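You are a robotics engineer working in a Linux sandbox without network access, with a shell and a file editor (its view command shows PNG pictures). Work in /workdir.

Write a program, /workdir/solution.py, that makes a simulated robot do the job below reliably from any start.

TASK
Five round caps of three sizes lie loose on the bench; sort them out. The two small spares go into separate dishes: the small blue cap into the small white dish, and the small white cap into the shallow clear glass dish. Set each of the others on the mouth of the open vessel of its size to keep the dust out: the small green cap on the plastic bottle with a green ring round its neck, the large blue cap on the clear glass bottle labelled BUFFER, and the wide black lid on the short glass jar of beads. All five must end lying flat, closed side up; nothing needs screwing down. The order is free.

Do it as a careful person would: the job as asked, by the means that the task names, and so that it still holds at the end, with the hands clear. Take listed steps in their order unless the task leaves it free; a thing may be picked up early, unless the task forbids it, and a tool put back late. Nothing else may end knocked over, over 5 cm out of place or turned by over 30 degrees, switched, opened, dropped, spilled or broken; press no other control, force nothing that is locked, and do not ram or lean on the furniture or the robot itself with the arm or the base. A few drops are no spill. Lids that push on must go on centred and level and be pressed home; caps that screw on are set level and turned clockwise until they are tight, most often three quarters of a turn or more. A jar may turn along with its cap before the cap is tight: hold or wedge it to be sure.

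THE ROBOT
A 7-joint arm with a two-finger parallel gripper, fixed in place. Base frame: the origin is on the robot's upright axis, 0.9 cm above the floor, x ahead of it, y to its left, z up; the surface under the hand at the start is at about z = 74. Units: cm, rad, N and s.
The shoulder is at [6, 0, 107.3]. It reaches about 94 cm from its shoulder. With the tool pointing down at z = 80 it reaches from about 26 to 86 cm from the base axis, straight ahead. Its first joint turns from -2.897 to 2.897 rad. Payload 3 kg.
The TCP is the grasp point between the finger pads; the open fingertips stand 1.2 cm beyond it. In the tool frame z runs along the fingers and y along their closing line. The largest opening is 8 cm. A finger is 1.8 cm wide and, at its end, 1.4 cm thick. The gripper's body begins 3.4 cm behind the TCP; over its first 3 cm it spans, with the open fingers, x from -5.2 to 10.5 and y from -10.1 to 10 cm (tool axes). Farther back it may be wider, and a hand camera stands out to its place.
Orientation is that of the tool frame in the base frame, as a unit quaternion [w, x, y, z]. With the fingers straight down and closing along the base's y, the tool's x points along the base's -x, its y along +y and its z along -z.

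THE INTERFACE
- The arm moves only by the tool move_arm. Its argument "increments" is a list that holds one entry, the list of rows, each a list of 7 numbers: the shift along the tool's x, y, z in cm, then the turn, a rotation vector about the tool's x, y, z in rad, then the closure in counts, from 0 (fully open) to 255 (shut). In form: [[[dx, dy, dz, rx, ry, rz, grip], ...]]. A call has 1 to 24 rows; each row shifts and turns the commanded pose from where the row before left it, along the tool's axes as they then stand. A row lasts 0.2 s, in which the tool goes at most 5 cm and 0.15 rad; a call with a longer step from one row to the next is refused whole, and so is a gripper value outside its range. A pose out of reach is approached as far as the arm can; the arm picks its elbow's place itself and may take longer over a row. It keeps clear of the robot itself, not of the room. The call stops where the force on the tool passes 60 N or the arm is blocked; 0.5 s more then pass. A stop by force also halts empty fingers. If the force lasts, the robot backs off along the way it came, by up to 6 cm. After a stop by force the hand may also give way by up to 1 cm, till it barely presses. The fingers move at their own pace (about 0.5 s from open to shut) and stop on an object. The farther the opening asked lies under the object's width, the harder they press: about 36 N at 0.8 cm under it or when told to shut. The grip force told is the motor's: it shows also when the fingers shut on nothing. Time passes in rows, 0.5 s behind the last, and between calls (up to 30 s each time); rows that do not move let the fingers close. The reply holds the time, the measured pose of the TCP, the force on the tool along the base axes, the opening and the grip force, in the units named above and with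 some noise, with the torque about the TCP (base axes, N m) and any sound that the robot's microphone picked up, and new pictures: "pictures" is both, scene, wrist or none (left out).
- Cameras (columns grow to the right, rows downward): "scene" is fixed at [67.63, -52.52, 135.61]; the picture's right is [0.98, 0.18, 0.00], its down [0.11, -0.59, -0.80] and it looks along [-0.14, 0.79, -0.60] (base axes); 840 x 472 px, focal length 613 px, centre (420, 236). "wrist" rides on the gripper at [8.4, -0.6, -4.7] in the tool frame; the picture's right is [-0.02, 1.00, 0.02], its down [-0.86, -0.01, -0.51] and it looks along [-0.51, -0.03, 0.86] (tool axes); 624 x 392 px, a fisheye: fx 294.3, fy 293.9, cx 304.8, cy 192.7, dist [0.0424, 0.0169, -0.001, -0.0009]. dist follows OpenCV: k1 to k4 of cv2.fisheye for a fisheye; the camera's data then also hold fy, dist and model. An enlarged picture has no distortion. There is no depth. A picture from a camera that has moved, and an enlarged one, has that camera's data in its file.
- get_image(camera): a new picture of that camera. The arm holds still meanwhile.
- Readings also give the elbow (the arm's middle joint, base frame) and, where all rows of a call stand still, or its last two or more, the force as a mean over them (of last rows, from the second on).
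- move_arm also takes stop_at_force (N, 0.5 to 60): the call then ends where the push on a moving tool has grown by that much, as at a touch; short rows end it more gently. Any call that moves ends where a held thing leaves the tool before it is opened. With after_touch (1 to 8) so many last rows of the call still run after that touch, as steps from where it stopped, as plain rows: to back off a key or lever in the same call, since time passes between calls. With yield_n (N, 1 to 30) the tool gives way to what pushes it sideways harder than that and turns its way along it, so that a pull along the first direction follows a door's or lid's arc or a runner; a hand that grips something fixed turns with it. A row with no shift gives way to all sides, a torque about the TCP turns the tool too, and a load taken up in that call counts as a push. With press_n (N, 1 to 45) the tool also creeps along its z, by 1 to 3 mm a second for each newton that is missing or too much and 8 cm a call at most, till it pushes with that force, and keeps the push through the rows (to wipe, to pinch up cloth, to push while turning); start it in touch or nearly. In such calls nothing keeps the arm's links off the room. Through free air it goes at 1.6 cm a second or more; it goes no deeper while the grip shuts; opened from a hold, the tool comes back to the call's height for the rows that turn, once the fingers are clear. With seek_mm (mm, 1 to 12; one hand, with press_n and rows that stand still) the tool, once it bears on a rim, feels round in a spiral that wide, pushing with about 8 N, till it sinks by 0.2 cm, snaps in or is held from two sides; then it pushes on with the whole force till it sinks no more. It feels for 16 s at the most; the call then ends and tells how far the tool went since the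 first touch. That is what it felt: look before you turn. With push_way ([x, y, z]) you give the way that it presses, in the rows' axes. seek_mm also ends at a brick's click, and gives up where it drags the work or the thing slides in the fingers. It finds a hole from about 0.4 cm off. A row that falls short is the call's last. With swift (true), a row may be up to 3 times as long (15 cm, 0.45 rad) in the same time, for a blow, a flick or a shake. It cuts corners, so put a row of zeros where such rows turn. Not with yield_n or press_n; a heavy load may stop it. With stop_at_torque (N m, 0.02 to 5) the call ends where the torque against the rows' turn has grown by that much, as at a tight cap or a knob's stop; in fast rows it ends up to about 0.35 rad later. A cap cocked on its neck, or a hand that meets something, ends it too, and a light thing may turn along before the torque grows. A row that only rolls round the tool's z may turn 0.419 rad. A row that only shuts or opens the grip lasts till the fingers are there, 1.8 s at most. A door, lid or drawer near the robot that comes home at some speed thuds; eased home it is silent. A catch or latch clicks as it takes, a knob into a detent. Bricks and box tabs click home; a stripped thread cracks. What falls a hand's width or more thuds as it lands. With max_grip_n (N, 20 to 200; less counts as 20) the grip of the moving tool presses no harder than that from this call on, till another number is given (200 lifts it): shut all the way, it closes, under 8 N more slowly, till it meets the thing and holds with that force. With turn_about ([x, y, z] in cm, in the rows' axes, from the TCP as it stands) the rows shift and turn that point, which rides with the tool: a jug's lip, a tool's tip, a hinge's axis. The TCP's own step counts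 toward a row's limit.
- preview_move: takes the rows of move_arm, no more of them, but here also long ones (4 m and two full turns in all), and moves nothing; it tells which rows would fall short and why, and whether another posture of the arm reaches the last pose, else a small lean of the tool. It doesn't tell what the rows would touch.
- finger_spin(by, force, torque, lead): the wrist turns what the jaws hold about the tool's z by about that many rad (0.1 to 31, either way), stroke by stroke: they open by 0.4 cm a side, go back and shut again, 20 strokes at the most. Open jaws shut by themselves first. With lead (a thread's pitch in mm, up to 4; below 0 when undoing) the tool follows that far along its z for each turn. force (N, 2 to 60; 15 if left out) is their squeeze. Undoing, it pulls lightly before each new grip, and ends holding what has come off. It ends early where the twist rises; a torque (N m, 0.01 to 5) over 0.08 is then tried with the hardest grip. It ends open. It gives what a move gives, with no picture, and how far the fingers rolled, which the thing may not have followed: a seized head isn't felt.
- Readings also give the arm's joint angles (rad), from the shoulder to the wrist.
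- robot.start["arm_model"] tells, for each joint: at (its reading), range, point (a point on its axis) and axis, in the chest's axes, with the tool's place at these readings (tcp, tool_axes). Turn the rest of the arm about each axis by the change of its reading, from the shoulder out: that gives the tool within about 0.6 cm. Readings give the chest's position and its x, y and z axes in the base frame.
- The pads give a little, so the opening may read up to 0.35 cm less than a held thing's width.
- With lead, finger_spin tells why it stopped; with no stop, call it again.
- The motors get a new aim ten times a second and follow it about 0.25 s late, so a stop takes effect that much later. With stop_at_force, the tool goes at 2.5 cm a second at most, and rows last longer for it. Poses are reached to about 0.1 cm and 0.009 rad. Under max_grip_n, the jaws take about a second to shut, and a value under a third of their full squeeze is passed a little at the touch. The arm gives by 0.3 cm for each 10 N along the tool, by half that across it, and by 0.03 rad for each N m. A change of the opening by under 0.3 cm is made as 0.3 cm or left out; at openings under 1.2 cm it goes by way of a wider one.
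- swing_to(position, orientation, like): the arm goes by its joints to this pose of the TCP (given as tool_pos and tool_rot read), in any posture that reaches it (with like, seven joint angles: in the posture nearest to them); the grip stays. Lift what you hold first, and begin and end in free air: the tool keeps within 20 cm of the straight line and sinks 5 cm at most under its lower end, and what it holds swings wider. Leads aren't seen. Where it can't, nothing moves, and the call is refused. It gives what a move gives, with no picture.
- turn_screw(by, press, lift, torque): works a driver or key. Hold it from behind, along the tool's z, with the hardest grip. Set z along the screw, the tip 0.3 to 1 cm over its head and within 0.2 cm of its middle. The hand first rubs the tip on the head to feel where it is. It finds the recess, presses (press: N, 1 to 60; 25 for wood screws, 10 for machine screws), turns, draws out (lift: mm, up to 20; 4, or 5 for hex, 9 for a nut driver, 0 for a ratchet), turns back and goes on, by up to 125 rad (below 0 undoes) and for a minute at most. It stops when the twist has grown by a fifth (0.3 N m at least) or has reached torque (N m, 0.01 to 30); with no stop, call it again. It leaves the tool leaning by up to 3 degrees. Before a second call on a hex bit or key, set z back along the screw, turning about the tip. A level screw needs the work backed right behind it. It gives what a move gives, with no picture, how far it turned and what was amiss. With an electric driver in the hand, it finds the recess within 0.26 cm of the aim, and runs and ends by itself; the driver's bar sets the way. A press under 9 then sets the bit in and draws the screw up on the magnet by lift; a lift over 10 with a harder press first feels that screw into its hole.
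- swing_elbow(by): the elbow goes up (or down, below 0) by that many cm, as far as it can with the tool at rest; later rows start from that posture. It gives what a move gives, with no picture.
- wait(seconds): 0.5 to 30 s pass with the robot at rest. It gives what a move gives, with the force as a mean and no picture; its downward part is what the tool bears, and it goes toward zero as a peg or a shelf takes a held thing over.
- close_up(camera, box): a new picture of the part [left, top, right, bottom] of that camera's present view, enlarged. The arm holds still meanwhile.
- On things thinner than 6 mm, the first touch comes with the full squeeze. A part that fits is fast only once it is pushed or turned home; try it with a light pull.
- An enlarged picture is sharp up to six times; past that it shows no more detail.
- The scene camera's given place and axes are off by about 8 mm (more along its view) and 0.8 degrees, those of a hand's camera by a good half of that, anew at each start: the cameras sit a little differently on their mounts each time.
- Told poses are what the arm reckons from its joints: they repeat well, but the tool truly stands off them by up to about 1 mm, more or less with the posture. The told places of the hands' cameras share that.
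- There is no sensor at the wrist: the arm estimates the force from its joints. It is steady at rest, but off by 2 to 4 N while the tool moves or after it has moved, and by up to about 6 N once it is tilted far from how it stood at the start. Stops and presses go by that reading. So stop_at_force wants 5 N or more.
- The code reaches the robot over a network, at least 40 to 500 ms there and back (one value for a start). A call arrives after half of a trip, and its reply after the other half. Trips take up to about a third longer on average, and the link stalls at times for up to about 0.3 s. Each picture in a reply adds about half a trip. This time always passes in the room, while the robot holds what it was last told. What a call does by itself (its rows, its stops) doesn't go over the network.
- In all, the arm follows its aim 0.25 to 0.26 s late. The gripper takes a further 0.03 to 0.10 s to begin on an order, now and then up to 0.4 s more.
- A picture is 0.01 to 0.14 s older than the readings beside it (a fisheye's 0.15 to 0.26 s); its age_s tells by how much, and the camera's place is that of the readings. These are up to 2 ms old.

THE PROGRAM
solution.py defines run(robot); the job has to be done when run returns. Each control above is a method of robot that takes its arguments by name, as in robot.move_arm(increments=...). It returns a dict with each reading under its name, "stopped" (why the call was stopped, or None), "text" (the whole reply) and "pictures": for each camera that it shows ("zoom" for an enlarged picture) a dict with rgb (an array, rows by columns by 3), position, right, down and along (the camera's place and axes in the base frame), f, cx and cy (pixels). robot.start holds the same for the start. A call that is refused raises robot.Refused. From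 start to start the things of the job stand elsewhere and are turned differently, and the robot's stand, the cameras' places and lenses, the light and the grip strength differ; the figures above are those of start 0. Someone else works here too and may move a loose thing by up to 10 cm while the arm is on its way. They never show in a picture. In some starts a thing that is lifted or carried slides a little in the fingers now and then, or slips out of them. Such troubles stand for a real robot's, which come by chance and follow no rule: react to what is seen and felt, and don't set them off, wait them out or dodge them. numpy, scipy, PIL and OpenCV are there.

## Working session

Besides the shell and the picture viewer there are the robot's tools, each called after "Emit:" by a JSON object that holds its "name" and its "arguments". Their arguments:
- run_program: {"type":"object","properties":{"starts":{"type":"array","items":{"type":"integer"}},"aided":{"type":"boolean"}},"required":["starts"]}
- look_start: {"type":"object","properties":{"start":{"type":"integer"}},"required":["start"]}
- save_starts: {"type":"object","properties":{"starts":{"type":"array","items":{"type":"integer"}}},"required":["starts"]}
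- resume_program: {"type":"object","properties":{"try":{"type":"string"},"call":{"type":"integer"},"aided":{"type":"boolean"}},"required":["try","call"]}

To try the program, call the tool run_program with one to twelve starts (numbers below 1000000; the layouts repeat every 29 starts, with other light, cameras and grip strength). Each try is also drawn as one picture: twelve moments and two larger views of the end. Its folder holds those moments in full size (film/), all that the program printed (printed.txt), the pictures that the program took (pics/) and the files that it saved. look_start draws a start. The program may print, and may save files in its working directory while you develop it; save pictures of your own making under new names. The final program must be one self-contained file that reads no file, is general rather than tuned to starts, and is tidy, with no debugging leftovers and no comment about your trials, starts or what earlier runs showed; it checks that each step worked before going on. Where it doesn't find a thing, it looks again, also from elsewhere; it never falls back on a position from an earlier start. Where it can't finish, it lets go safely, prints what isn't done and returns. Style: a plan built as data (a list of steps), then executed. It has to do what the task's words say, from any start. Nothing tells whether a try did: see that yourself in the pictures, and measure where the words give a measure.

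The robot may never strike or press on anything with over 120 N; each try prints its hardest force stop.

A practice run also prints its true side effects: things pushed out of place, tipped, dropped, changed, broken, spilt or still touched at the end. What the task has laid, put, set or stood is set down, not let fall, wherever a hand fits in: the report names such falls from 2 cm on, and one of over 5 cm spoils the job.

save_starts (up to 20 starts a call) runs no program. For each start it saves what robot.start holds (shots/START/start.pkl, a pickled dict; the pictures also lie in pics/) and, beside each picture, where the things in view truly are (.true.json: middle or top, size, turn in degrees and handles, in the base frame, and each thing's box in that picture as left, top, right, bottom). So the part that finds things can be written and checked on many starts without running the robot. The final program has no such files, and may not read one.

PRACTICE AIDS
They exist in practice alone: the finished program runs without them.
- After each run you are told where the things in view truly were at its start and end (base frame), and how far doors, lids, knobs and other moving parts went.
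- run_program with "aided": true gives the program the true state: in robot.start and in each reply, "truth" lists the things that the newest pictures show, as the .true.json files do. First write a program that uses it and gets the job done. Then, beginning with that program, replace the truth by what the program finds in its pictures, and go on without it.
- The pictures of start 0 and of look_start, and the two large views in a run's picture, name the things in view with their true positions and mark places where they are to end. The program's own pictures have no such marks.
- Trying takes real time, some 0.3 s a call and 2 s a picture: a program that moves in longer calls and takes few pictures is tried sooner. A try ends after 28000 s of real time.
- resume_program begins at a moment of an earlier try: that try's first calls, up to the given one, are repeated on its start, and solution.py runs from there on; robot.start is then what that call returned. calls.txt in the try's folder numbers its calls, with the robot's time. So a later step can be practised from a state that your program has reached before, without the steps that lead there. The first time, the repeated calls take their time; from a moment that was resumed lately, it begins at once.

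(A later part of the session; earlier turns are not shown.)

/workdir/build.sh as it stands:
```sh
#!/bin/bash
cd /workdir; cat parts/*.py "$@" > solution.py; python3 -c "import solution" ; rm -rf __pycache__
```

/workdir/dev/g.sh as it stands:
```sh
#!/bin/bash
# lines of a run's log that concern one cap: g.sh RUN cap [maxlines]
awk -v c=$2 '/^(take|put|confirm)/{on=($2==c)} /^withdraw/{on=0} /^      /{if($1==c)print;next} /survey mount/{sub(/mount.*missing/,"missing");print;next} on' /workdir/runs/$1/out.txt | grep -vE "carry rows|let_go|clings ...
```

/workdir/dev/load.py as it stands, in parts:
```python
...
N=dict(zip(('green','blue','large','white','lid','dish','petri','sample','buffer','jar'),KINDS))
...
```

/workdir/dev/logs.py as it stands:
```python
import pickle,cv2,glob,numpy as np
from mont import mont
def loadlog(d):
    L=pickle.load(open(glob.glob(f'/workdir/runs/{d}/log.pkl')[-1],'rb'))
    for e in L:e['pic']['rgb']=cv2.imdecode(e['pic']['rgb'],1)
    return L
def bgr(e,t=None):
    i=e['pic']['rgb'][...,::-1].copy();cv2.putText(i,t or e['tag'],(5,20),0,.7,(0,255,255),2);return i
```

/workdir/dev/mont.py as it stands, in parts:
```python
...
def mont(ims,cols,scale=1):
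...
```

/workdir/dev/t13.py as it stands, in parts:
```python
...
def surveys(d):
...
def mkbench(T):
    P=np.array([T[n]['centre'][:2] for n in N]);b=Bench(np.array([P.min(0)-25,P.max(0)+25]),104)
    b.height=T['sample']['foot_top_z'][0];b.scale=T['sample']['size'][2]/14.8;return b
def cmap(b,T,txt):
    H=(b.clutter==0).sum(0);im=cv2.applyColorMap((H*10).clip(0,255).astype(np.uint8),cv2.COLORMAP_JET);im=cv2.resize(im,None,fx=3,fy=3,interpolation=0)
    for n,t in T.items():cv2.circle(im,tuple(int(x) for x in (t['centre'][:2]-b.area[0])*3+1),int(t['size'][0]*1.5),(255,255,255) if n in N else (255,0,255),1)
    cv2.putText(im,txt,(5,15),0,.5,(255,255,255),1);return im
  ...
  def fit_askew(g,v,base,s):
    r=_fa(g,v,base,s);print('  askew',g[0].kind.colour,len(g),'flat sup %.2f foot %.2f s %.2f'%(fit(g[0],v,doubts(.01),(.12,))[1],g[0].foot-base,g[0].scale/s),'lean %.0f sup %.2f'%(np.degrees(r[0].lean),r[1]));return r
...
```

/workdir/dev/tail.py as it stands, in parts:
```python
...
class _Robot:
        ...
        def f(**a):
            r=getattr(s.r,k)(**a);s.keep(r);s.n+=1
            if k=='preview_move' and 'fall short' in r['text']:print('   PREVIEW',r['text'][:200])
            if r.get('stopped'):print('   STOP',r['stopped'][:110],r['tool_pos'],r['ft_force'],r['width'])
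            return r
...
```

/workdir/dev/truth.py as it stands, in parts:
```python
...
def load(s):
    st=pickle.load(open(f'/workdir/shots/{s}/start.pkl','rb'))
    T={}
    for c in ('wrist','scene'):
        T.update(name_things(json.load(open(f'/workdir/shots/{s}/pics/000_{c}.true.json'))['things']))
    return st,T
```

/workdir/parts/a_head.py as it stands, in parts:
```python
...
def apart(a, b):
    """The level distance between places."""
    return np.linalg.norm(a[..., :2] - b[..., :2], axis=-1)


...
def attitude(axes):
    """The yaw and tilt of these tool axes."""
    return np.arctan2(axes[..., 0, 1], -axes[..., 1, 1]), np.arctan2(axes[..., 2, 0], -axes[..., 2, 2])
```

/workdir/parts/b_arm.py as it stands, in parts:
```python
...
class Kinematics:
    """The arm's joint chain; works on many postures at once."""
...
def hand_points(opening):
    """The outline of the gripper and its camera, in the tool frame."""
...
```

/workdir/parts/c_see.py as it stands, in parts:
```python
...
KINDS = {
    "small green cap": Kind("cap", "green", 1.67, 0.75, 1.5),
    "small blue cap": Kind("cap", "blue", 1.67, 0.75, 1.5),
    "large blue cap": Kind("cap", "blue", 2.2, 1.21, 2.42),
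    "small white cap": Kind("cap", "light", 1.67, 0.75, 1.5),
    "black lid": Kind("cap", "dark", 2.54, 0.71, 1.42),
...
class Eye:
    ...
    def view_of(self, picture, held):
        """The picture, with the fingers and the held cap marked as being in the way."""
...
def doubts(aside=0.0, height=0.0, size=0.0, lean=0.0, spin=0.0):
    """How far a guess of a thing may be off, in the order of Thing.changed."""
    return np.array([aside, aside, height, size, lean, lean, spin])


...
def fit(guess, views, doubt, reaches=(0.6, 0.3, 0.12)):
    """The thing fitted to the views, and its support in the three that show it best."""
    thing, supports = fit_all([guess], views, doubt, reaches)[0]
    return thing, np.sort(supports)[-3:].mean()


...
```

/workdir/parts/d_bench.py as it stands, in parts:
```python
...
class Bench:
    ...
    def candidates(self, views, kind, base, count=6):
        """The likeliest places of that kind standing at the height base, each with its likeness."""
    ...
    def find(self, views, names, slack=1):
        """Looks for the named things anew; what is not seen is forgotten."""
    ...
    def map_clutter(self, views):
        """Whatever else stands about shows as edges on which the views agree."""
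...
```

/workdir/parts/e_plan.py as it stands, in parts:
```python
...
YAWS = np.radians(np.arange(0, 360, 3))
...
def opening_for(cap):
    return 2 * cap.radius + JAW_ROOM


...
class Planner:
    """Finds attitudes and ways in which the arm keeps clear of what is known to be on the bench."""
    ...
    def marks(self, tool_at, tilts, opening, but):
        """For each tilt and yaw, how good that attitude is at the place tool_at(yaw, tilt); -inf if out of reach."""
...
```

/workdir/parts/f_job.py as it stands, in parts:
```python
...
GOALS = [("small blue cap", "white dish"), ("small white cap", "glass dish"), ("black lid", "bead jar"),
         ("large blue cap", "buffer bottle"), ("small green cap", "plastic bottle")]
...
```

```bash
cd /workdir && dev/g.sh 019_start16 green 40; echo ------; dev/g.sh 019_start16 lid 40; echo -----; dev/g.sh 019_start16 white 36
```

```text
 survey missing []
 green [56.26 23.94 74.84] s=0.960 lean=0.0 err [-0.04 -0.06] z 0.04 tilt 0
 survey missing []
 green [56.26 23.94 74.83] s=0.963 lean=0.0 err [-0.04 -0.06] z 0.03 tilt 0
 survey missing []
 green [56.26 23.93 74.82] s=0.966 lean=0.0 err [-0.04 -0.07] z 0.02 tilt 0
take green sample | t=535 call 417 pic 103
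 survey missing []
 green [56.25 23.94 74.83] s=0.960 lean=0.0 err [-0.05 -0.06] z 0.03 tilt 0
 approach bite 1.40 tilt 30 mark 1.64 None shift [0. 0. 0.]
 pinpoint green [56.29 23.93 74.86] s=0.984 lean=0.0 err [-0.01 -0.07] z 0.06 tilt 0 sup [1.] pic 146 hollow 0.47
 pinpoint green [56.29 23.94 74.79] s=0.986 lean=0.0 err [-0.01 -0.06] z -0.01 tilt 0 sup [0.99 0.67] pic 147 hollow 0.65
 check_grip green [56.31 24.08 76.79] s=0.986 lean=0.0 err [ 0.01 -0.02] z 0.09 tilt 0 local [-0.22 0.09 1.07] w 3.22 sup 1.00 pic 148
 pinpoint sample [83.09 45.04 87.16] s=0.992 lean=0.0 err [-0.01 -0.06] z -0.02 tilt 0 sup [1.] pic 150
 pinpoint sample [83.09 45.04 87.24] s=0.988 lean=0.0 err [-0.01 -0.06] z 0.05 tilt 0 sup [0.99 0.97] pic 151
 MISPLACED green 0.43
 best_fit [0.43 0.17 0.35] lean 1.2 sup 0.74 hollow 0.47
Step 'confirm small green cap' failed: the small green cap is not seen to lie flat and closed side up at the plastic bottle
 survey missing ['small green cap']
 survey missing ['small green cap']
 survey missing ['small green cap']
take green sample | t=1621 call 1279 pic 311
Step 'take small green cap' failed: the small green cap is not to be found
 survey missing ['small green cap']
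take green sample | t=2154 call 1671 pic 403
Step 'take small green cap' failed: the small green cap is not to be found
 survey missing ['small green cap']
take green sample | t=2358 call 1854 pic 449
Step 'take small green cap' failed: the small green cap is not to be found
 survey missing ['small green cap']
take green sample | t=2577 call 2039 pic 495
Step 'take small green cap' failed: the small green cap is not to be found
 survey missing ['small green cap']
take green sample | t=2796 call 2224 pic 541
Step 'take small green cap' failed: the small green cap is not to be found
 survey missing ['small green cap']
take green sample | t=3016 call 2409 pic 587
Step 'take small green cap' failed: the small green cap is not to be found
 survey missing ['small green cap']
take green sample | t=3237 call 2594 pic 633
------
 survey missing []
 lid [66.15 6.23 74.73] s=0.983 lean=0.0 err [-0.05 -0.07] z 0.03 tilt 0
take lid jar | t=233 call 170 pic 43
 survey missing []
 lid [66.16 6.23 74.73] s=0.984 lean=0.0 err [-0.04 -0.07] z 0.03 tilt 0
 approach bite 1.40 tilt 20 mark 1.47 None shift [0. 0. 0.]
 pinpoint lid [66.13 6.21 74.74] s=0.986 lean=0.0 err [-0.07 -0.09] z 0.04 tilt 0 sup [1.] pic 65 hollow 0.68
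 pinpoint lid [66.12 6.21 74.82] s=0.983 lean=0.0 err [-0.08 -0.09] z 0.12 tilt 0 sup [1. 0.99] pic 66 hollow 0.75
 check_grip lid [66.08 6.12 76.77] s=0.983 lean=0.1 err [-0.02 -0.08] z 0.07 tilt 0 local [-0.18 0.09 1.11] w 4.9 sup 1.00 pic 67
 pinpoint jar [75. 5.47 81.24] s=0.993 lean=0.0 err [ 0. -0.03] z -0.02 tilt 0 sup [1.] pic 69
 pinpoint jar [75. 5.48 81.27] s=0.990 lean=0.0 err [ 0. -0.02] z 0.00 tilt 0 sup [1. 0.88] pic 70
 MISPLACED lid 0.32
 best_fit [ 0.21 0.16 -0.06] lean 0.3 sup 0.56 hollow 13.63
Step 'confirm black lid' failed: the black lid is not seen to lie flat and closed side up at the bead jar
 survey missing []
 lid [82.43 1.72 74.73] s=0.969 lean=0.0 err [-0.07 -0.08] z 0.03 tilt 180
 survey missing []
 lid [82.43 1.72 74.72] s=0.970 lean=0.0 err [-0.07 -0.08] z 0.02 tilt 180
 survey missing ['small green cap']
 lid [82.42 1.72 74.74] s=0.969 lean=0.0 err [-0.08 -0.08] z 0.04 tilt 180
take lid jar | t=1048 call 833 pic 205
 STOP stopped in row 15: force [51.82, 42.04, 75.77] [0.2, -0.5, 1.2] 3.22
 feel True 1.66
 survey missing ['small green cap']
 lid [82.42 1.73 74.74] s=0.969 lean=0.0 err [-0.08 -0.07] z 0.04 tilt 180
 approach bite 1.40 tilt 45 mark 1.01 None shift [0. 0. 0.]
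 pinpoint lid [82.47 1.73 74.76] s=0.987 lean=0.0 err [-0.03 -0.07] z 0.06 tilt 180 sup [1.] pic 249 hollow 11.62
 approach bite 1.40 tilt 45 mark 1.01 lay_aside shift None
 pinpoint lid [82.47 1.71 74.76] s=0.988 lean=0.0 err [-0.03 -0.09] z 0.06 tilt 180 sup [1.] pic 251 hollow 11.47
 STOP stopped in row 7: force [82.85, 1.17, 81.59] [2.3, -1.1, 0.8] 6.26
Step 'take black lid' failed: stopped in row 7: forcew's line, as far along as the tool got
 survey missing ['small green cap']
 lid [82.44 1.72 74.71] s=0.970 lean=0.0 err [-0.06 -0.08] z 0.01 tilt 180
 survey missing ['small green cap']
 lid [82.43 1.73 74.73] s=0.969 lean=0.0 err [-0.07 -0.07] z 0.03 tilt 180
take lid jar | t=1943 call 1537 pic 374
 approach bite 1.40 tilt 45 mark 1.02 None shift [0. 0. 0.]
 pinpoint lid [82.45 1.72 74.75] s=0.988 lean=0.0 err [-0.05 -0.08] z 0.05 tilt 180 sup [0.99] pic 375 hollow 11.88
 approach bite 1.40 tilt 40 mark 0.97 lay_aside shift None
 pinpoint lid [82.46 1.7 74.75] s=0.989 lean=0.0 err [-0.04 -0.1 ] z 0.05 tilt 180 sup [0.99] pic 377 hollow 12.16
-----
 survey missing []
 white [63.1 27.27 74.8 ] s=0.985 lean=0.0 err [-0. -0.03] z -0.00 tilt 0
take white petri | t=164 call 128 pic 34
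 approach bite 1.40 tilt 20 mark 1.50 None shift [0. 0. 0.]
 pinpoint white [63.16 27.27 74.8 ] s=0.992 lean=0.0 err [ 0.06 -0.03] z 0.00 tilt 0 sup [0.97] pic 35 hollow 0.23
 pinpoint white [63.16 27.26 74.79] s=0.993 lean=0.0 err [ 0.06 -0.04] z -0.01 tilt 0 sup [0.96 0.85] pic 36 hollow 0.35
 check_grip white [63.26 27.27 76.83] s=0.993 lean=0.1 err [ 0.06 -0.03] z 0.03 tilt 0 local [-0.11 0.05 0.99] w 3.22 sup 0.94 pic 37
 pinpoint petri [52.14 46.94 75.17] s=0.974 lean=0.0 err [ 0.04 -0.06] z -0.08 tilt 0 sup [1.] pic 39
 pinpoint petri [52.14 46.94 75.16] s=0.974 lean=0.0 err [ 0.04 -0.06] z -0.09 tilt 0 sup [0.99 0.39] pic 40
 MISPLACED white 4.08
 best_fit [ 1.52 -1.67 0.02] lean 2.2 sup 0.24 hollow 0.29
Step 'confirm small white cap' failed: the small white cap is not seen to lie flat and closed side up at the glass dish
 survey missing []
 white [51.76 42.38 74.78] s=1.037 lean=0.0 err [-0.04 -0.02] z -0.92 tilt 38
 survey missing []
 white [51.76 42.38 74.75] s=1.039 lean=0.0 err [-0.04 -0.02] z -0.95 tilt 38
 survey missing []
 white [51.75 42.38 74.76] s=1.040 lean=0.0 err [-0.05 -0.02] z -0.94 tilt 38
 survey missing ['small green cap']
 white [51.76 42.38 74.75] s=1.045 lean=0.0 err [-0.04 -0.02] z -0.95 tilt 38
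take white petri | t=1000 call 802 pic 197
 approach bite 1.40 tilt 40 mark 0.14 None shift [0. 0. 0.]
 pinpoint white [51.81 42.43 74.77] s=1.073 lean=0.0 err [0.01 0.03] z -0.93 tilt 38 sup [0.79] pic 198 hollow 0.25
 pinpoint white [51.82 42.43 74.78] s=1.068 lean=0.0 err [0.02 0.03] z -0.92 tilt 38 sup [0.83 0.33] pic 199 hollow 1.39
 check_grip white [51.82 42.5 76.75] s=1.068 lean=0.0 err [ 0.02 -0. ] z -0.85 tilt 36 local [-0.36 0.03 1.01] w 3.22 sup 0.46 pic 200
 pinpoint petri [51.98 47.23 75.19] s=0.979 lean=0.0 err [0.08 0.03] z -0.06 tilt 0 sup [1.] pic 202
 pinpoint petri [51.98 47.23 75.19] s=0.979 lean=0.0 err [0.08 0.03] z -0.06 tilt 0 sup [0.99 0.48] pic 203
 check_grip white [51.93 47.25 77.59] s=1.068 lean=0.3 err [0.03 0.05] z -0.81 tilt 36 local [-0.36 0.03 1.01] w 3.22 sup 0.49 pic 204
Step 'put small white cap' failed: the cap sits askew in the fingers
 survey missing ['small green cap']
 white [51.78 42.4 74.78] s=1.048 lean=0.0 err [-0.02 -0.1 ] z -0.82 tilt 34
 survey missing ['small green cap']
 white [51.79 42.41 74.79] s=1.045 lean=0.0 err [-0.01 -0.09] z -0.81 tilt 34
 survey missing ['small green cap']
 white [51.77 42.41 74.79] s=1.046 lean=0.0 err [-0.03 -0.09] z -0.81 tilt 34
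take white petri | t=1820 call 1455 pic 355
```

```bash
cd /workdir && dev/g.sh 019_start19 large 40; echo; cat dev/t12.py | head -40; cat dev/m.py; cat dev/ed.py
```

```text
 survey missing []
 large [31.33 44.74 85.49] s=1.109 lean=0.0 err [ 0.03 -0.06] z -0.01 tilt 0
take large buffer | t=329 call 210 pic 52
 survey missing []
 large [31.32 44.74 85.49] s=1.115 lean=0.0 err [ 0.02 -0.06] z -0.01 tilt 0
 approach bite 1.40 tilt 20 mark 0.64 None shift [0. 0. 0.]
 pinpoint large [31.32 44.71 85.5 ] s=1.117 lean=0.0 err [ 0.02 -0.09] z -0.00 tilt 0 sup [0.62] pic 74 hollow 0.50
 pinpoint large [31.32 44.71 85.52] s=1.116 lean=0.0 err [ 0.02 -0.09] z 0.02 tilt 0 sup [0.62 0.53] pic 75 hollow 0.39
 check_grip large [31.33 44.73 87.53] s=1.116 lean=0.0 err [ 0.03 -0.07] z 0.13 tilt 0 local [-0.04 0.02 0.97] w 4.76 sup 0.93 pic 76
 pinpoint buffer [45.08 74.76 98.4 ] s=1.123 lean=0.0 err [ 0.08 -0.04] z -0.07 tilt 0 sup [0.96] pic 78
 pinpoint buffer [45.09 74.76 98.49] s=1.115 lean=0.0 err [ 0.09 -0.04] z 0.03 tilt 0 sup [0.96 0.04] pic 79
 MISPLACED large 0.69
 best_fit [0.92 0.7 0.03] lean 0.5 sup 0.46 hollow 0.26
Step 'confirm large blue cap' failed: the large blue cap is not seen to lie flat and closed side up at the buffer bottle
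 survey missing []
 large [45.74 75.36 99.05] s=1.111 lean=30.4 err [ 0.04 -0.14] z 0.05 tilt 31
 survey missing []
 large [45.74 75.34 99.06] s=1.111 lean=30.1 err [ 0.04 -0.16] z 0.06 tilt 31
take large buffer | t=1201 call 824 pic 199
 approach bite 1.40 tilt 20 mark 1.44 lay_aside shift None
 pinpoint large [45.72 75.37 99.07] s=1.118 lean=29.4 err [ 0.02 -0.13] z 0.07 tilt 31 sup [0.96] pic 200 hollow 0.35
 pinpoint large [45.72 75.37 99.04] s=1.119 lean=29.7 err [ 0.02 -0.13] z 0.04 tilt 31 sup [0.96 0.93] pic 201 hollow 0.30
 check_grip large [ 45.9 75.41 100.91] s=1.119 lean=29.7 err [ 0. -0.09] z -0.09 tilt 35 local [-0.44 0.04 2.17] w 4.71 sup 1.00 pic 202
lay_aside | t=1227 call 841 pic 203
 check_grip large [32.48 55.32 88.06] s=1.119 lean=29.9 err [ 0.08 -0.08] z -0.04 tilt 35 local [-0.4 0.05 2.14] w 4.71 sup 0.98 pic 204
 STOP stopped in row 13: force [32.21, 55.12, 88.75] [-1.2, 0.7, 1.9] 4.71
 feel True 1.01
 approach bite 1.40 tilt 20 mark 1.64 None shift [0. 0. 0.]
Step 'take large blue cap' failed: the large blue cap is no longer where it was seen
 survey missing []
 large [29.64 53.5 85.51] s=1.109 lean=0.0 err [0.04 0. ] z 0.01 tilt 0
 survey missing []
 large [29.64 53.5 85.48] s=1.109 lean=0.0 err [ 0.04 -0. ] z -0.02 tilt 0
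take large buffer | t=1743 call 1180 pic 282
 approach bite 1.40 tilt 20 mark 1.64 None shift [0. 0. 0.]
 pinpoint large [29.65 53.55 85.49] s=1.120 lean=0.0 err [0.05 0.05] z -0.01 tilt 0 sup [1.] pic 283 hollow 0.34
 pinpoint large [29.65 53.55 85.52] s=1.118 lean=0.0 err [0.05 0.05] z 0.02 tilt 0 sup [1. 0.92] pic 284 hollow 0.40
 check_grip large [29.68 53.62 87.56] s=1.118 lean=0.0 err [0.08 0.02] z 0.06 tilt 0 local [-0.17 0.05 0.94] w 4.85 sup 0.98 pic 285
 pinpoint buffer [45.1 74.72 98.42] s=1.119 lean=0.0 err [-0. -0.08] z -0.05 tilt 0 sup [0.94] pic 287
 pinpoint buffer [45.1 74.72 98.42] s=1.119 lean=0.0 err [-0. -0.08] z -0.04 tilt 0 sup [0.96 0.46] pic 288

exec(open('load.py').read())
import re
class A:pass
def view_of(e,held=None):
    a=A();a.arm=A();a.arm.pose=e['tool'];a.arm.width=e['width'];a.mount=e['mount']
    return Eye.view_of(a,e['pic'],held)
def draw2(v,t,txt='',size=300):
    im=v.rgb[...,::-1].astype(np.uint8).copy();e=find_edges(v,t,.12);m=e.misses(t)
    c=v.project(t.centre);h=t.radius*1.6*v.pixels_per_cm(t.centre);k=size/2/h
    M=np.array([[k,0,size/2-k*c[0]],[0,k,size/2-k*c[1]]]);im=cv2.warpAffine(im,M,(size,size),flags=cv2.INTER_AREA)
    f=lambda p:tuple(int(x) for x in np.round((M@np.r_[p,1])*16).clip(-1e6,1e6))
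    for p,d in zip(e.pixels,m):cv2.circle(im,f(p),20,(0,255,0) if abs(d)<.06*v.pixels_per_cm(t.centre) else (0,0,255),-1,cv2.LINE_AA,4)
    cv2.putText(im,txt+' %.2f'%e.support(t),(5,15),0,.45,(0,255,255),1);return im
if __name__=='__main__':
  ims=[]
  for d in sorted(glob.glob('/workdir/runs/016*')+glob.glob('/workdir/runs/01[35]*')):
    d=d.split('/')[-1]
    try:L=loadlog(d)
    except Exception:continue
    seen=set()
    for l in open(f'/workdir/runs/{d}/out.txt'):
        m=re.match(r'\s+check_grip (\w+) .* tilt (\d+) .* pic (\d+)',l)
        if not m or int(m[2])>2:continue
        n,i=m[1],int(m[3]);e=L[i];t=truething(e['T'],n);t=replace(t,centre=np.array(e['T'][n]['centre'],float));v=view_of(e)
        o=f'{d} {n:5s} {i:3d} tilt {np.degrees(attitude(e["tool"][1])[1]):.0f}'
        for sh in ((0,0,0),(0,0,.4),(.3,0,0)):
            g=replace(t,centre=t.centre-e['tool'][1]@np.array(sh))
            s,sup=fit(g,[v],doubts(aside=.3,height=.3),(.6,.4,.25,.12));o+=f' | {(s.centre-t.centre)} {sup:.2f}'
            if sh==(0,0,0) and (sup<.9 or n=='white'):ims.append(draw2(v,s,f'{d} {i}'))
        print(o)
  cv2.imwrite('m1.png',mont(ims[:20],5))
exec(open('t12.py').read().split("if __name__")[0])
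# usage: m.py run:pic[:name] ...
ims=[];C={}
for a in sys.argv[1:]:
    d,i,*n=a.split(':')
    if d not in C:C[d]=loadlog(d)
    e=C[d][int(i)];im=e['pic']['rgb'][...,::-1].copy();k=380/im.shape[0];im=cv2.resize(im,None,fx=k,fy=k,interpolation=cv2.INTER_AREA)
    if n:
        v=view_of(e);t=truething(e['T'],n[0]);E=find_edges(v,t,.2);im[cv2.resize(v.usable,im.shape[1::-1])<.5,2]=160
        for p,m in zip(E.pixels,E.misses(t)):cv2.circle(im,tuple(int(x) for x in p*k),2,(0,255,0) if abs(m)<.1*v.pixels_per_cm(t.centre) else (0,0,255),-1)
    cv2.putText(im,a,(5,15),0,.5,(0,255,255),1);ims.append(im)
cv2.imwrite('m1.png',mont(ims,min(len(ims),4 if max(i.shape[1] for i in ims)<450 else 2)))
def sub(f,*prs):
    f='/workdir/'+f;s=open(f).read()
    for a,b in zip(prs[::2],prs[1::2]):
        assert s.count(a)==1,(f,a,s.count(a))
        s=s.replace(a,b)
    open(f,'w').write(s)
```

```bash
cd /workdir && ./build.sh && cat dev/load.py && cat > dev/t14.py <<'E'
exec(open('t13.py').read().split("\nif __name__")[0])
import time
for d in sys.argv[1:]:
    seen=set()
    for k,(V,T) in enumerate(surveys(d)):
        b=mkbench(T)
        for n in ('green','blue','large','white','lid'):
            t=T[n];key=(n,tuple(np.round(t['centre'])),round(t['tilt']/8))
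            if key in seen:continue
            seen.add(key);kind=KINDS[N[n]];c=np.array(t['centre'],float)
            base=b.height
            if c[2]>base+5:
                vk=KINDS[dict(GOALS)[N[n]]];base+=(vk.top-vk.sink/2)*b.scale
            elif k==0 : pass
            G=b.candidates(V,kind,base)
            o=f'{d} s{k} {n:5s} tilt {t["tilt"]:3.0f} z {c[2]-b.height:4.1f}'
            near=[(i,l,g) for i,(l,g) in enumerate(G) if apart(g.centre,c)<2]
            if not near:print(o,'no candidate',[round(float(l),2) for l,g in G]);continue
            i,l,g=near[0];f,s=fit(g,V,doubts(aside=.5,height=.4,size=.04));t0=time.time();a,sa=fit_askew([g],V,base,b.scale)
            print(o,f'cand {i} like {l:.2f} flat sup {s:.2f} foot {f.foot-base:.2f} s {f.scale/b.scale:.3f} | askew lean {np.degrees(a.lean):.0f} sup {sa:.2f} err {np.linalg.norm(a.centre-c):.2f} {time.time()-t0:.0f}s',flush=True)
E
cd dev && (python3 t14.py 019_start11 019_start18 > /tmp/a.txt & python3 t14.py 019_start16 019_start19 > /tmp/b.txt; wait; cat /tmp/a.txt /tmp/b.txt)
```

```text
import os
os.environ['OMP_NUM_THREADS']='1';os.environ['OPENBLAS_NUM_THREADS']='1'
for f in ('a_head','b_arm','c_see','d_bench','e_plan','f_job'):exec(open(f'/workdir/parts/{f}.py').read())
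from logs import *
import time,sys
np.set_printoptions(precision=2,suppress=True,linewidth=200)
N=dict(zip(('green','blue','large','white','lid','dish','petri','sample','buffer','jar'),KINDS))
def mkview(e,mount,margin=.6):
    v=View(e['pic'],e['tool'][1],mount if e['cam']!='scene' else np.zeros(6));p,R=e['tool'];j=e['width']/2;m=margin
    if e['cam']!='scene':
        for s in(-1,1):
            v.hide(p+box_points((-.9-m,.9+m),(s*(j-m),s*(j+1.4+m)),(1.2+m,-.9),9)@R.T)
            v.hide(p+np.vstack([box_points((-.9-m,.9+m),(s*(j-m),s*(j+1.4+m)),(-.5,-.9),9),box_points((-1.1-m,1.1+m),(s*(j+1-m),s*(j+2.7+m)),(-2.5,-3.5),9)])@R.T)
    return v
def truething(T,n):
    k=KINDS[N[n]];s=T['sample']['size'][2]/14.8
    return Thing(k,np.r_[T[n]['centre'][:2],T[n]['foot_top_z'][0]+k.level*s],s)
def draw(v,t,reach=.12,w=None,size=400):
    im=v.rgb[...,::-1].astype(np.uint8).copy();e=find_edges(v,t,reach);m=e.misses(t)
    c=v.project(t.centre);h=(w or t.radius*1.6)*v.pixels_per_cm(t.centre);k=size/2/h
    M=np.array([[k,0,size/2-k*c[0]],[0,k,size/2-k*c[1]]]);im=cv2.warpAffine(im,M,(size,size),flags=cv2.INTER_CUBIC)
    f=lambda p:tuple(int(x) for x in np.round((M@np.r_[p,1])*16).clip(-1e6,1e6))
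    P=v.project(t.edge_points())
    for p in P[::5]:cv2.circle(im,f(p),6,(0,255,255),-1,cv2.LINE_AA,4)
    for p,n,d in zip(e.pixels,e.normals,m):cv2.circle(im,f(p),24,(0,0,255),-1,cv2.LINE_AA,4)
    cv2.putText(im,'%.2f'%support(e,t),(5,20),0,.6,(0,255,255),2)
    return im
019_start11 s0 green tilt   0 z  0.8 cand 0 like 0.74 flat sup 0.94 foot 0.16 s 0.964 | askew lean 3 sup 0.94 err 0.11 1s
019_start11 s0 blue  tilt   0 z  0.8 cand 0 like 0.69 flat sup 0.96 foot 0.18 s 0.968 | askew lean 4 sup 0.95 err 0.09 1s
019_start11 s0 large tilt   0 z  1.3 cand 0 like 0.68 flat sup 0.98 foot 0.12 s 0.989 | askew lean 0 sup 0.98 err 0.06 1s
019_start11 s0 white tilt   0 z  0.8 cand 0 like 0.84 flat sup 1.00 foot 0.09 s 0.995 | askew lean 0 sup 1.00 err 0.07 1s
019_start11 s0 lid   tilt   0 z  0.7 cand 0 like 0.67 flat sup 1.00 foot 0.07 s 0.992 | askew lean 2 sup 1.00 err 0.08 1s
019_start11 s1 blue  tilt   0 z  1.2 cand 0 like 0.60 flat sup 0.92 foot 0.49 s 0.978 | askew lean 1 sup 0.91 err 0.06 1s
019_start11 s1 white tilt  18 z  1.6 cand 1 like 0.51 flat sup 0.82 foot -0.10 s 1.105 | askew lean 16 sup 1.00 err 0.12 1s
019_start11 s1 lid   tilt  24 z  9.0 cand 0 like 0.61 flat sup 0.77 foot 0.01 s 0.989 | askew lean 24 sup 0.98 err 0.03 1s
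019_start11 s2 green tilt 173 z  1.0 cand 0 like 0.53 flat sup 0.97 foot 0.22 s 0.970 | askew lean 5 sup 0.98 err 0.13 1s
019_start11 s2 large tilt   0 z 12.6 cand 1 like 0.56 flat sup 0.99 foot -0.59 s 0.994 | askew lean 22 sup 0.38 err 1.50 1s
019_start18 s0 green tilt   0 z  0.9 cand 0 like 0.74 flat sup 0.97 foot 0.09 s 0.976 | askew lean 2 sup 0.97 err 0.07 1s
019_start18 s0 blue  tilt   0 z  0.9 cand 0 like 0.80 flat sup 0.98 foot 0.03 s 0.985 | askew lean 1 sup 0.96 err 0.12 1s
019_start18 s0 large tilt   0 z  1.4 cand 0 like 0.72 flat sup 0.94 foot 0.05 s 0.993 | askew lean 0 sup 0.97 err 0.08 1s
019_start18 s0 white tilt   0 z  0.9 cand 0 like 0.81 flat sup 1.00 foot 0.09 s 0.987 | askew lean 0 sup 1.00 err 0.07 1s
019_start18 s0 lid   tilt   0 z  0.8 cand 0 like 0.74 flat sup 1.00 foot -0.01 s 0.996 | askew lean 2 sup 1.00 err 0.08 1s
019_start18 s1 blue  tilt   0 z  1.3 cand 0 like 0.64 flat sup 0.99 foot 0.43 s 0.986 | askew lean 1 sup 0.96 err 0.07 1s
019_start18 s1 white tilt   0 z  1.3 cand 0 like 0.61 flat sup 1.00 foot 0.50 s 0.990 | askew lean 0 sup 1.00 err 0.04 1s
019_start18 s1 lid   tilt  24 z 10.1 cand 0 like 0.59 flat sup 0.76 foot -0.05 s 0.989 | askew lean 24 sup 0.95 err 0.10 1s
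019_start18 s2 green tilt   0 z  0.9 cand 0 like 0.65 flat sup 0.95 foot 0.10 s 0.977 | askew lean 1 sup 0.96 err 0.09 1s
019_start18 s2 large tilt 180 z  1.4 cand 1 like 0.56 flat sup 0.98 foot 0.15 s 0.998 | askew lean 1 sup 0.99 err 0.11 1s
019_start18 s3 green tilt  28 z 16.9 cand 0 like 0.58 flat sup 0.61 foot -0.10 s 0.969 | askew lean 28 sup 0.90 err 0.11 1s
019_start16 s0 green tilt   0 z  0.8 cand 0 like 0.83 flat sup 0.95 foot 0.11 s 0.967 | askew lean 4 sup 0.94 err 0.09 1s
019_start16 s0 blue  tilt   0 z  0.8 cand 0 like 0.77 flat sup 0.95 foot 0.15 s 0.968 | askew lean 3 sup 0.98 err 0.10 1s
019_start16 s0 large tilt   0 z  1.3 cand 0 like 0.67 flat sup 0.96 foot 0.07 s 0.988 | askew lean 1 sup 0.99 err 0.10 1s
019_start16 s0 white tilt   0 z  0.8 cand 0 like 0.86 flat sup 1.00 foot 0.06 s 0.992 | askew lean 0 sup 1.00 err 0.03 1s
019_start16 s0 lid   tilt   0 z  0.7 cand 0 like 0.73 flat sup 1.00 foot 0.03 s 0.990 | askew lean 1 sup 1.00 err 0.09 1s
019_start16 s1 blue  tilt   0 z  1.2 cand 0 like 0.55 flat sup 0.96 foot 0.46 s 0.983 | askew lean 4 sup 0.90 err 0.05 1s
019_start16 s1 white tilt  38 z  1.7 cand 0 like 0.66 flat sup 0.82 foot -0.03 s 1.043 | askew lean 38 sup 1.00 err 0.02 1s
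019_start16 s2 lid   tilt 180 z  0.7 cand 0 like 0.58 flat sup 0.98 foot 0.04 s 0.975 | askew lean 28 sup 0.94 err 0.11 1s
019_start16 s3 large tilt  25 z 13.3 cand 0 like 0.58 flat sup 0.52 foot 0.27 s 0.973 | askew lean 25 sup 0.98 err 0.03 1s
019_start16 s4 green tilt  33 z 14.9 cand 0 like 0.76 flat sup 0.40 foot 0.04 s 0.948 | askew lean 23 sup 0.46 err 0.39 1s
019_start16 s5 white tilt  34 z  1.6 cand 0 like 0.67 flat sup 0.82 foot -0.05 s 1.055 | askew lean 34 sup 1.00 err 0.10 1s
019_start16 s7 large tilt   0 z 12.4 cand 0 like 0.65 flat sup 0.98 foot -0.65 s 0.991 | askew lean 14 sup 0.43 err 1.86 1s
019_start16 s8 white tilt   0 z  1.2 cand 0 like 0.75 flat sup 0.99 foot 0.41 s 0.994 | askew lean 0 sup 1.00 err 0.10 1s
019_start16 s8 lid   tilt   0 z  8.6 cand 0 like 0.58 flat sup 0.86 foot -0.35 s 0.984 | askew lean 21 sup 0.78 err 0.40 1s
019_start19 s0 green tilt   0 z  0.8 cand 0 like 0.71 flat sup 0.93 foot 0.12 s 0.961 | askew lean 7 sup 0.92 err 0.13 1s
019_start19 s0 blue  tilt   0 z  0.8 cand 0 like 0.74 flat sup 0.96 foot 0.07 s 0.972 | askew lean 6 sup 0.91 err 0.12 1s
019_start19 s0 large tilt   0 z  1.4 cand 0 like 0.75 flat sup 0.96 foot 0.05 s 0.989 | askew lean 1 sup 0.94 err 0.07 1s
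019_start19 s0 white tilt   0 z  0.8 cand 0 like 0.88 flat sup 1.00 foot 0.05 s 0.995 | askew lean 0 sup 1.00 err 0.12 1s
019_start19 s0 lid   tilt   0 z  0.8 cand 0 like 0.68 flat sup 1.00 foot -0.02 s 0.991 | askew lean 2 sup 1.00 err 0.05 1s
019_start19 s1 blue  tilt   0 z  1.3 cand 0 like 0.50 flat sup 0.90 foot 0.37 s 0.979 | askew lean 1 sup 0.89 err 0.14 1s
019_start19 s1 white tilt   0 z  1.3 cand 0 like 0.70 flat sup 1.00 foot 0.45 s 0.999 | askew lean 1 sup 1.00 err 0.02 1s
019_start19 s1 lid   tilt  39 z  2.4 cand 1 like 0.43 flat sup 0.56 foot 0.13 s 1.014 | askew lean 39 sup 0.97 err 0.05 1s
019_start19 s2 large tilt  31 z 14.9 cand 0 like 0.53 flat sup 0.38 foot 0.15 s 0.938 | askew lean 19 sup 0.51 err 0.58 1s
019_start19 s2 lid   tilt 180 z  0.8 cand 0 like 0.65 flat sup 0.95 foot -0.03 s 0.974 | askew lean 9 sup 0.90 err 0.10 1s
019_start19 s3 green tilt 180 z  0.8 cand 0 like 0.59 flat sup 0.93 foot 0.06 s 0.972 | askew lean 4 sup 0.88 err 0.13 1s
019_start19 s4 large tilt   0 z  1.4 cand 0 like 0.62 flat sup 0.97 foot 0.06 s 0.989 | askew lean 0 sup 0.99 err 0.04 1s
019_start19 s4 lid   tilt   0 z  9.7 cand 0 like 0.54 flat sup 0.86 foot -0.39 s 0.981 | askew lean 37 sup 0.55 err 1.91 1s
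019_start19 s5 green tilt   0 z 16.4 cand 0 like 0.66 flat sup 0.86 foot -0.41 s 0.977 | askew lean 37 sup 0.45 err 1.23 1s
```

```bash
cd /workdir/dev && cat > t15.py <<'E'
exec(open('t12.py').read().split("if __name__")[0])
L=loadlog('019_start16');e=L[251];p,R=e['tool'];print(p,np.degrees(attitude(R)))
P=np.array([82.85,1.17,81.59])+hand_points(6.26)@R.T
for n,t in e['T'].items():
    c=np.array(t['centre']);r=max(t['size'][:2])/2;a=apart(P,c)-r;b=P[:,2]-t['foot_top_z'][1]
    g=np.hypot(np.maximum(a,0),np.maximum(b,0))+np.minimum(np.maximum(a,b),0)
    print(n,c,t['size'],t['foot_top_z'],'gap %.1f'%g.min())
E
python3 t15.py; grep -n "stopped in row 7" -B3 -A2 ../runs/019_start16/calls.txt | cut -c1-260 | head -20; grep -h "best_fit" ../runs/01[678]*/out.txt | awk '{print $(NF-2)}' | sort -n | head -30 | tr '\n' ' '
```

```text
[82.82 -4.57 95.24] [93.33 45.11]
blue [ 61.5 -30.2  75.2] [3.3, 3.3, 1.5] [74.4, 75.9] gap 24.5
dish [ 61.5 -30.1  75.1] [7.1, 6.9, 2.2] [74.0, 76.2] gap 22.8
white [51.8 42.5 75.6] [3.3, 3.3, 1.5] [74.0, 77.1] gap 46.6
petri [51.9 47.2 74.7] [8.2, 8.2, 1.3] [74.0, 75.3] gap 48.3
green [83.6 45.3 88.9] [3.3, 3.3, 1.5] [87.0, 90.8] gap 37.7
sample [83.1 45.1 81.4] [6.7, 6.7, 14.7] [74.0, 88.7] gap 35.9
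large [72.4 32.6 87.3] [4.4, 4.4, 2.4] [84.9, 89.7] gap 25.9
buffer [73.  32.3 80.4] [6.5, 6.5, 12.6] [74.0, 86.7] gap 24.8
lid [82.5  1.8 74.7] [5.0, 5.0, 1.4] [74.0, 75.4] gap 4.7
jar [75.   5.5 78.4] [5.9, 5.9, 8.6] [74.0, 82.7] gap 1.5
lab beaker[84. 10.] [84.5 10.1 78.6] [6.6, 6.3, 9.2] [74.0, 83.2] gap 4.1
lab beaker[85. 22.] [85.3 21.6 78.6] [6.6, 6.3, 9.2] [74.0, 83.2] gap 15.0
conical flask[92. -6.] [92.1 -6.2 80.7] [7.3, 7.3, 13.3] [74.0, 87.3] gap -2.8
wash bottle[104.   2.] [104.5   2.4  83.7] [9.6, 6.8, 19.2] [74.0, 93.3] gap 6.8
conical flask[ 91. -17.] [ 90.9 -17.   80.7] [7.3, 7.3, 13.3] [74.0, 87.3] gap 2.7
conical flask[ 89. -28.] [ 89.3 -27.5  80.7] [7.3, 7.3, 13.3] [74.0, 87.3] gap 9.4
stirring rod[ 82. -38.] [ 82.5 -37.6  74.4] [23.2, 0.6, 0.6] [74.0, 74.7] gap 19.3
test tube[103. -20.] [103.4 -20.2  82. ] [1.9, 1.9, 15.0] [74.4, 89.5] gap 12.6
test tube[104. -23.] [103.7 -22.8  82. ] [1.9, 1.9, 15.0] [74.4, 89.5] gap 14.8
kitchen timer[ 94. -48.] [ 94.4 -47.5  75.6] [5.8, 5.8, 3.2] [74.0, 77.2] gap 31.8
marker[ 98. -37.] [ 98.4 -36.6  74.7] [1.5, 1.5, 11.6] [73.8, 75.7] gap 28.0
lab beaker[85. 10.] [84.6 10.1 78.6] [6.6, 6.3, 9.2] [74.0, 83.2] gap 4.1
funnel[110.  20.] [109.6  20.1  78.2] [8.6, 7.4, 8.2] [74.0, 82.3] gap 21.4
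stirrer plate[112.  39.] [112.   38.7  78.7] [18.6, 25.2, 9.3] [74.0, 83.3] gap 29.8
balance pan[109.  60.] [109.3  60.1  82.7] [8.4, 8.4, 1.5] [81.9, 83.4] gap 55.8
0.33 0.38 0.57 0.57 0.58 0.60 0.60 0.62 0.68 0.69 0.71 0.71 0.71 0.72 0.72 0.72 0.76 0.78 0.78 0.78 0.79 0.79 0.80 0.81 0.81 0.81 0.81 0.81 0.81 0.81 
```

```bash
cd /workdir/dev && for f in ../runs/01[678]*/out.txt; do awk -v f=$f '/^(take|put|confirm)/{t=$1" "$2" pic "$NF} /best_fit/{if($(NF-2)<0.8)print substr(f,9,12),t,$(NF-4),$(NF-2),$NF}' $f; done; cat > t15.py <<'E'
exec(open('t13.py').read().split("\nif __name__")[0])
ims=[]
for k,(V,T) in enumerate(surveys('019_start16')):
    if k in(0,5,7):
        b=mkbench(T);b.find(V,list(KINDS));b.map_clutter(V);ims.append(cmap(b,T,str(k)))
        print([(n,float((b.clutter==0).sum(0)[tuple((np.array(t['centre'][:2])-b.area[0]).round().astype(int)[::-1])]),t['size'][2]) for n,t in T.items() if 'flask' in n or 'beaker' in n])
cv2.imwrite('m1.png',mont(ims,3))
E
python3 t15.py
```

```text
016_start1/o put white pic 38 2.6 0.68 1.05
016_start1/o put white pic 113 1.7 0.78 0.61
016_start1/o confirm white pic 131 1.4 0.79 0.51
016_start12/ take white pic 34 8.6 0.57 0.51
016_start12/ take lid pic 38 9.5 0.62 1.23
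016_start12/ confirm green pic 97 0.7 0.72 0.35
016_start12/ confirm green pic 122 2.3 0.58 0.25
016_start12/ confirm green pic 147 1.8 0.57 0.27
016_start12/ confirm green pic 172 1.7 0.60 0.28
016_start12/ confirm green pic 197 2.1 0.60 0.28
016_start14/ take white pic 34 1.4 0.71 1.81
016_start14/ confirm green pic 113 2.6 0.78 0.38
016_start14/ confirm blue pic 116 1.1 0.71 0.64
016_start14/ confirm blue pic 141 0.5 0.78 0.50
016_start14/ confirm green pic 163 0.3 0.72 0.38
016_start2/o take blue pic 132 89.9 0.33 0.64
016_start2/o take lid pic 161 89.9 0.38 0.88
016_start2/o confirm green pic 205 0.5 0.69 0.23
016_start2/o confirm green pic 302 0.2 0.76 0.22
016_start2/o confirm green pic 357 0.5 0.72 0.24
016_start7/o confirm blue pic 77 1.6 0.71 0.40
016_start8/o put white pic 38 33.7 0.79 2.27
[('lab beaker[84. 10.]', 0.0, 9.2), ('lab beaker[85. 22.]', 0.0, 9.2), ('conical flask[92. -6.]', 10.0, 13.3), ('conical flask[ 91. -17.]', 10.0, 13.3), ('conical flask[ 89. -28.]', 13.0, 13.3)]
[('lab beaker[84. 10.]', 1.0, 9.2), ('lab beaker[85. 22.]', 1.0, 9.2), ('conical flask[92. -6.]', 10.0, 13.3), ('conical flask[ 91. -17.]', 0.0, 13.3), ('conical flask[ 89. -28.]', 0.0, 13.3), ('lab beaker[85. 10.]', 1.0, 9.2)]
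[('lab beaker[84. 10.]', 1.0, 9.2), ('lab beaker[85. 22.]', 1.0, 9.2), ('conical flask[92. -6.]', 14.0, 13.3), ('conical flask[ 91. -17.]', 0.0, 13.3), ('conical flask[ 89. -28.]', 3.0, 13.3), ('lab beaker[85. 10.]', 1.0, 9.2), ('conical flask[93. -8.]', 13.0, 13.3)]
```

View /workdir/dev/m1.png

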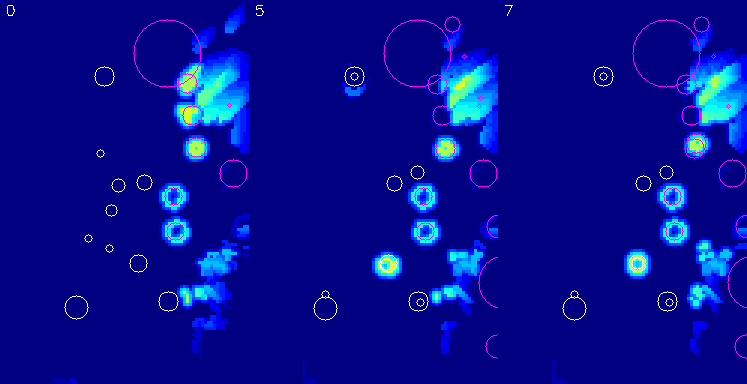

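```bash
cd /workdir/dev && grep -n "pic 251" -B8 ../runs/019_start16/out.txt | cut -c1-170; cat t10.py | head -30; cat > t15.py <<'E'
exec(open('t13.py').read().split("\nif __name__")[0])
import pickle
L=loadlog('019_start16')
print([(i,L[i]['tag']) for i in (204,205,206,226,227,246,247,248,249,250,251)])
st=pickle.load(open('/workdir/shots/16/start.pkl','rb'));K=Kinematics(st)
m=L[251]['mount'];T=L[251]['T']
for a,z in ((206,227),(227,248),(206,248)):
    V=[view_of(dict(e,mount=m)) for e in L[a:z]]
    b=mkbench(T);b.find(V,list(KINDS));b.map_clutter(V);P=Planner(K,b);cap=b.things['black lid']
    M=P.marks(partial(grip_point,cap,1.4),np.radians([45]),opening_for(cap),['black lid'])[0]
    print(len(V),{int(np.degrees(y).round()):round(float(x),2) for y,x in zip(YAWS,M) if x>.1})
E
python3 t15.py
```

```text
166-      jar [75.01  5.51 81.25] s=0.991 lean=0.0 err [0.01 0.01] z -0.01 tilt 0
167-      large [72.42 32.57 87.29] s=0.986 lean=25.2 err [ 0.02 -0.03] z -0.01 tilt 25
168-      buffer [72.42 32.57 86.63] s=0.986 lean=0.0 err [-0.58  0.27] z -0.13 tilt 0
169-   approach bite 1.40 tilt 45 mark 1.01 None shift [0. 0. 0.] cpu 2
170-   go_over roll 1.46 tilt 45 mark 1.01
171-   pinpoint lid [82.47  1.73 74.76] s=0.987 lean=0.0 err [-0.03 -0.07] z 0.06 tilt 180 sup [1.] pic 249 hollow 11.62
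172-   approach bite 1.40 tilt 45 mark 1.01 lay_aside shift None cpu 3
173-   go_over roll 1.46 tilt 45 mark 1.01
174:   pinpoint lid [82.47  1.71 74.76] s=0.988 lean=0.0 err [-0.03 -0.09] z 0.06 tilt 180 sup [1.] pic 251 hollow 11.47
exec(open('t7.py').read().split("if __name__")[0])
def setpose(j,p,A,w):
    x,y,z,q=Rotation.from_matrix(A).as_quat();j.arm.reply=dict(tool_pos=p,tool_rot=[q,x,y,z],width=w)
for s in range(int(sys.argv[1]),29,2):
    j,T=mkjob(s);o=f'{s:2d}';t0=time.process_time()
    for name,hn in GOALS:
        try:a=j.planner.approach(name,hn)
        except Trouble as e:o+=' | NONE';continue
        if a.remedy:o+=' | REMEDY';continue
        cap,home=j.bench.known(name),j.bench.known(hn);yaw=YAWS[a.taking.argmax()];tilt=a.tilt;A=tool_axes(yaw,tilt);g=grip_point(cap,a.bite,yaw,tilt)
        j.grip=Grip(name,j.bench.things.pop(name),(g,A));setpose(j,g+2*UP,A,2*cap.radius)
        j.arm.can_follow=lambda r:True;j.arm.follow=lambda r:setpose(j,*r[-1],2*cap.radius);j.check_vessels=lambda:0
        j.go_over(partial(j.tool_for,seated(cap,home).centre+a.shift),tilt,a.putting,home.sink+HOVER)
        P=np.array([p for p,_ in j.grip.trail])
        o+=' | %2d %.1f %.1f%s n%d h%4.1f'%(np.degrees(tilt)+.1,a.taking.max(),a.putting.max(),'S' if a.shift.any() else ' ',len(P),(P[:,2]-g[2]).mean())
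        j.grip=None;j.bench.things[name]=seated(cap,home)
    print(o,'%.0fs'%(time.process_time()-t0),flush=True)
[(204, 'check_grip '), (205, 'clings '), (206, 'survey '), (226, 'survey '), (227, 'survey '), (246, 'survey '), (247, 'survey '), (248, 'go_over '), (249, 'pinpoint lid'), (250, 'go_over '), (251, 'pinpoint lid')]
21 {78: 0.42, 81: 0.42, 84: 0.41, 87: 0.39, 90: 0.37, 93: 0.34}
21 {78: 0.5, 81: 0.7, 84: 0.76, 87: 0.82, 90: 0.91, 93: 1.01}
42 {78: 0.42, 81: 0.42, 84: 0.41, 87: 0.39, 90: 0.37, 93: 0.34}
```

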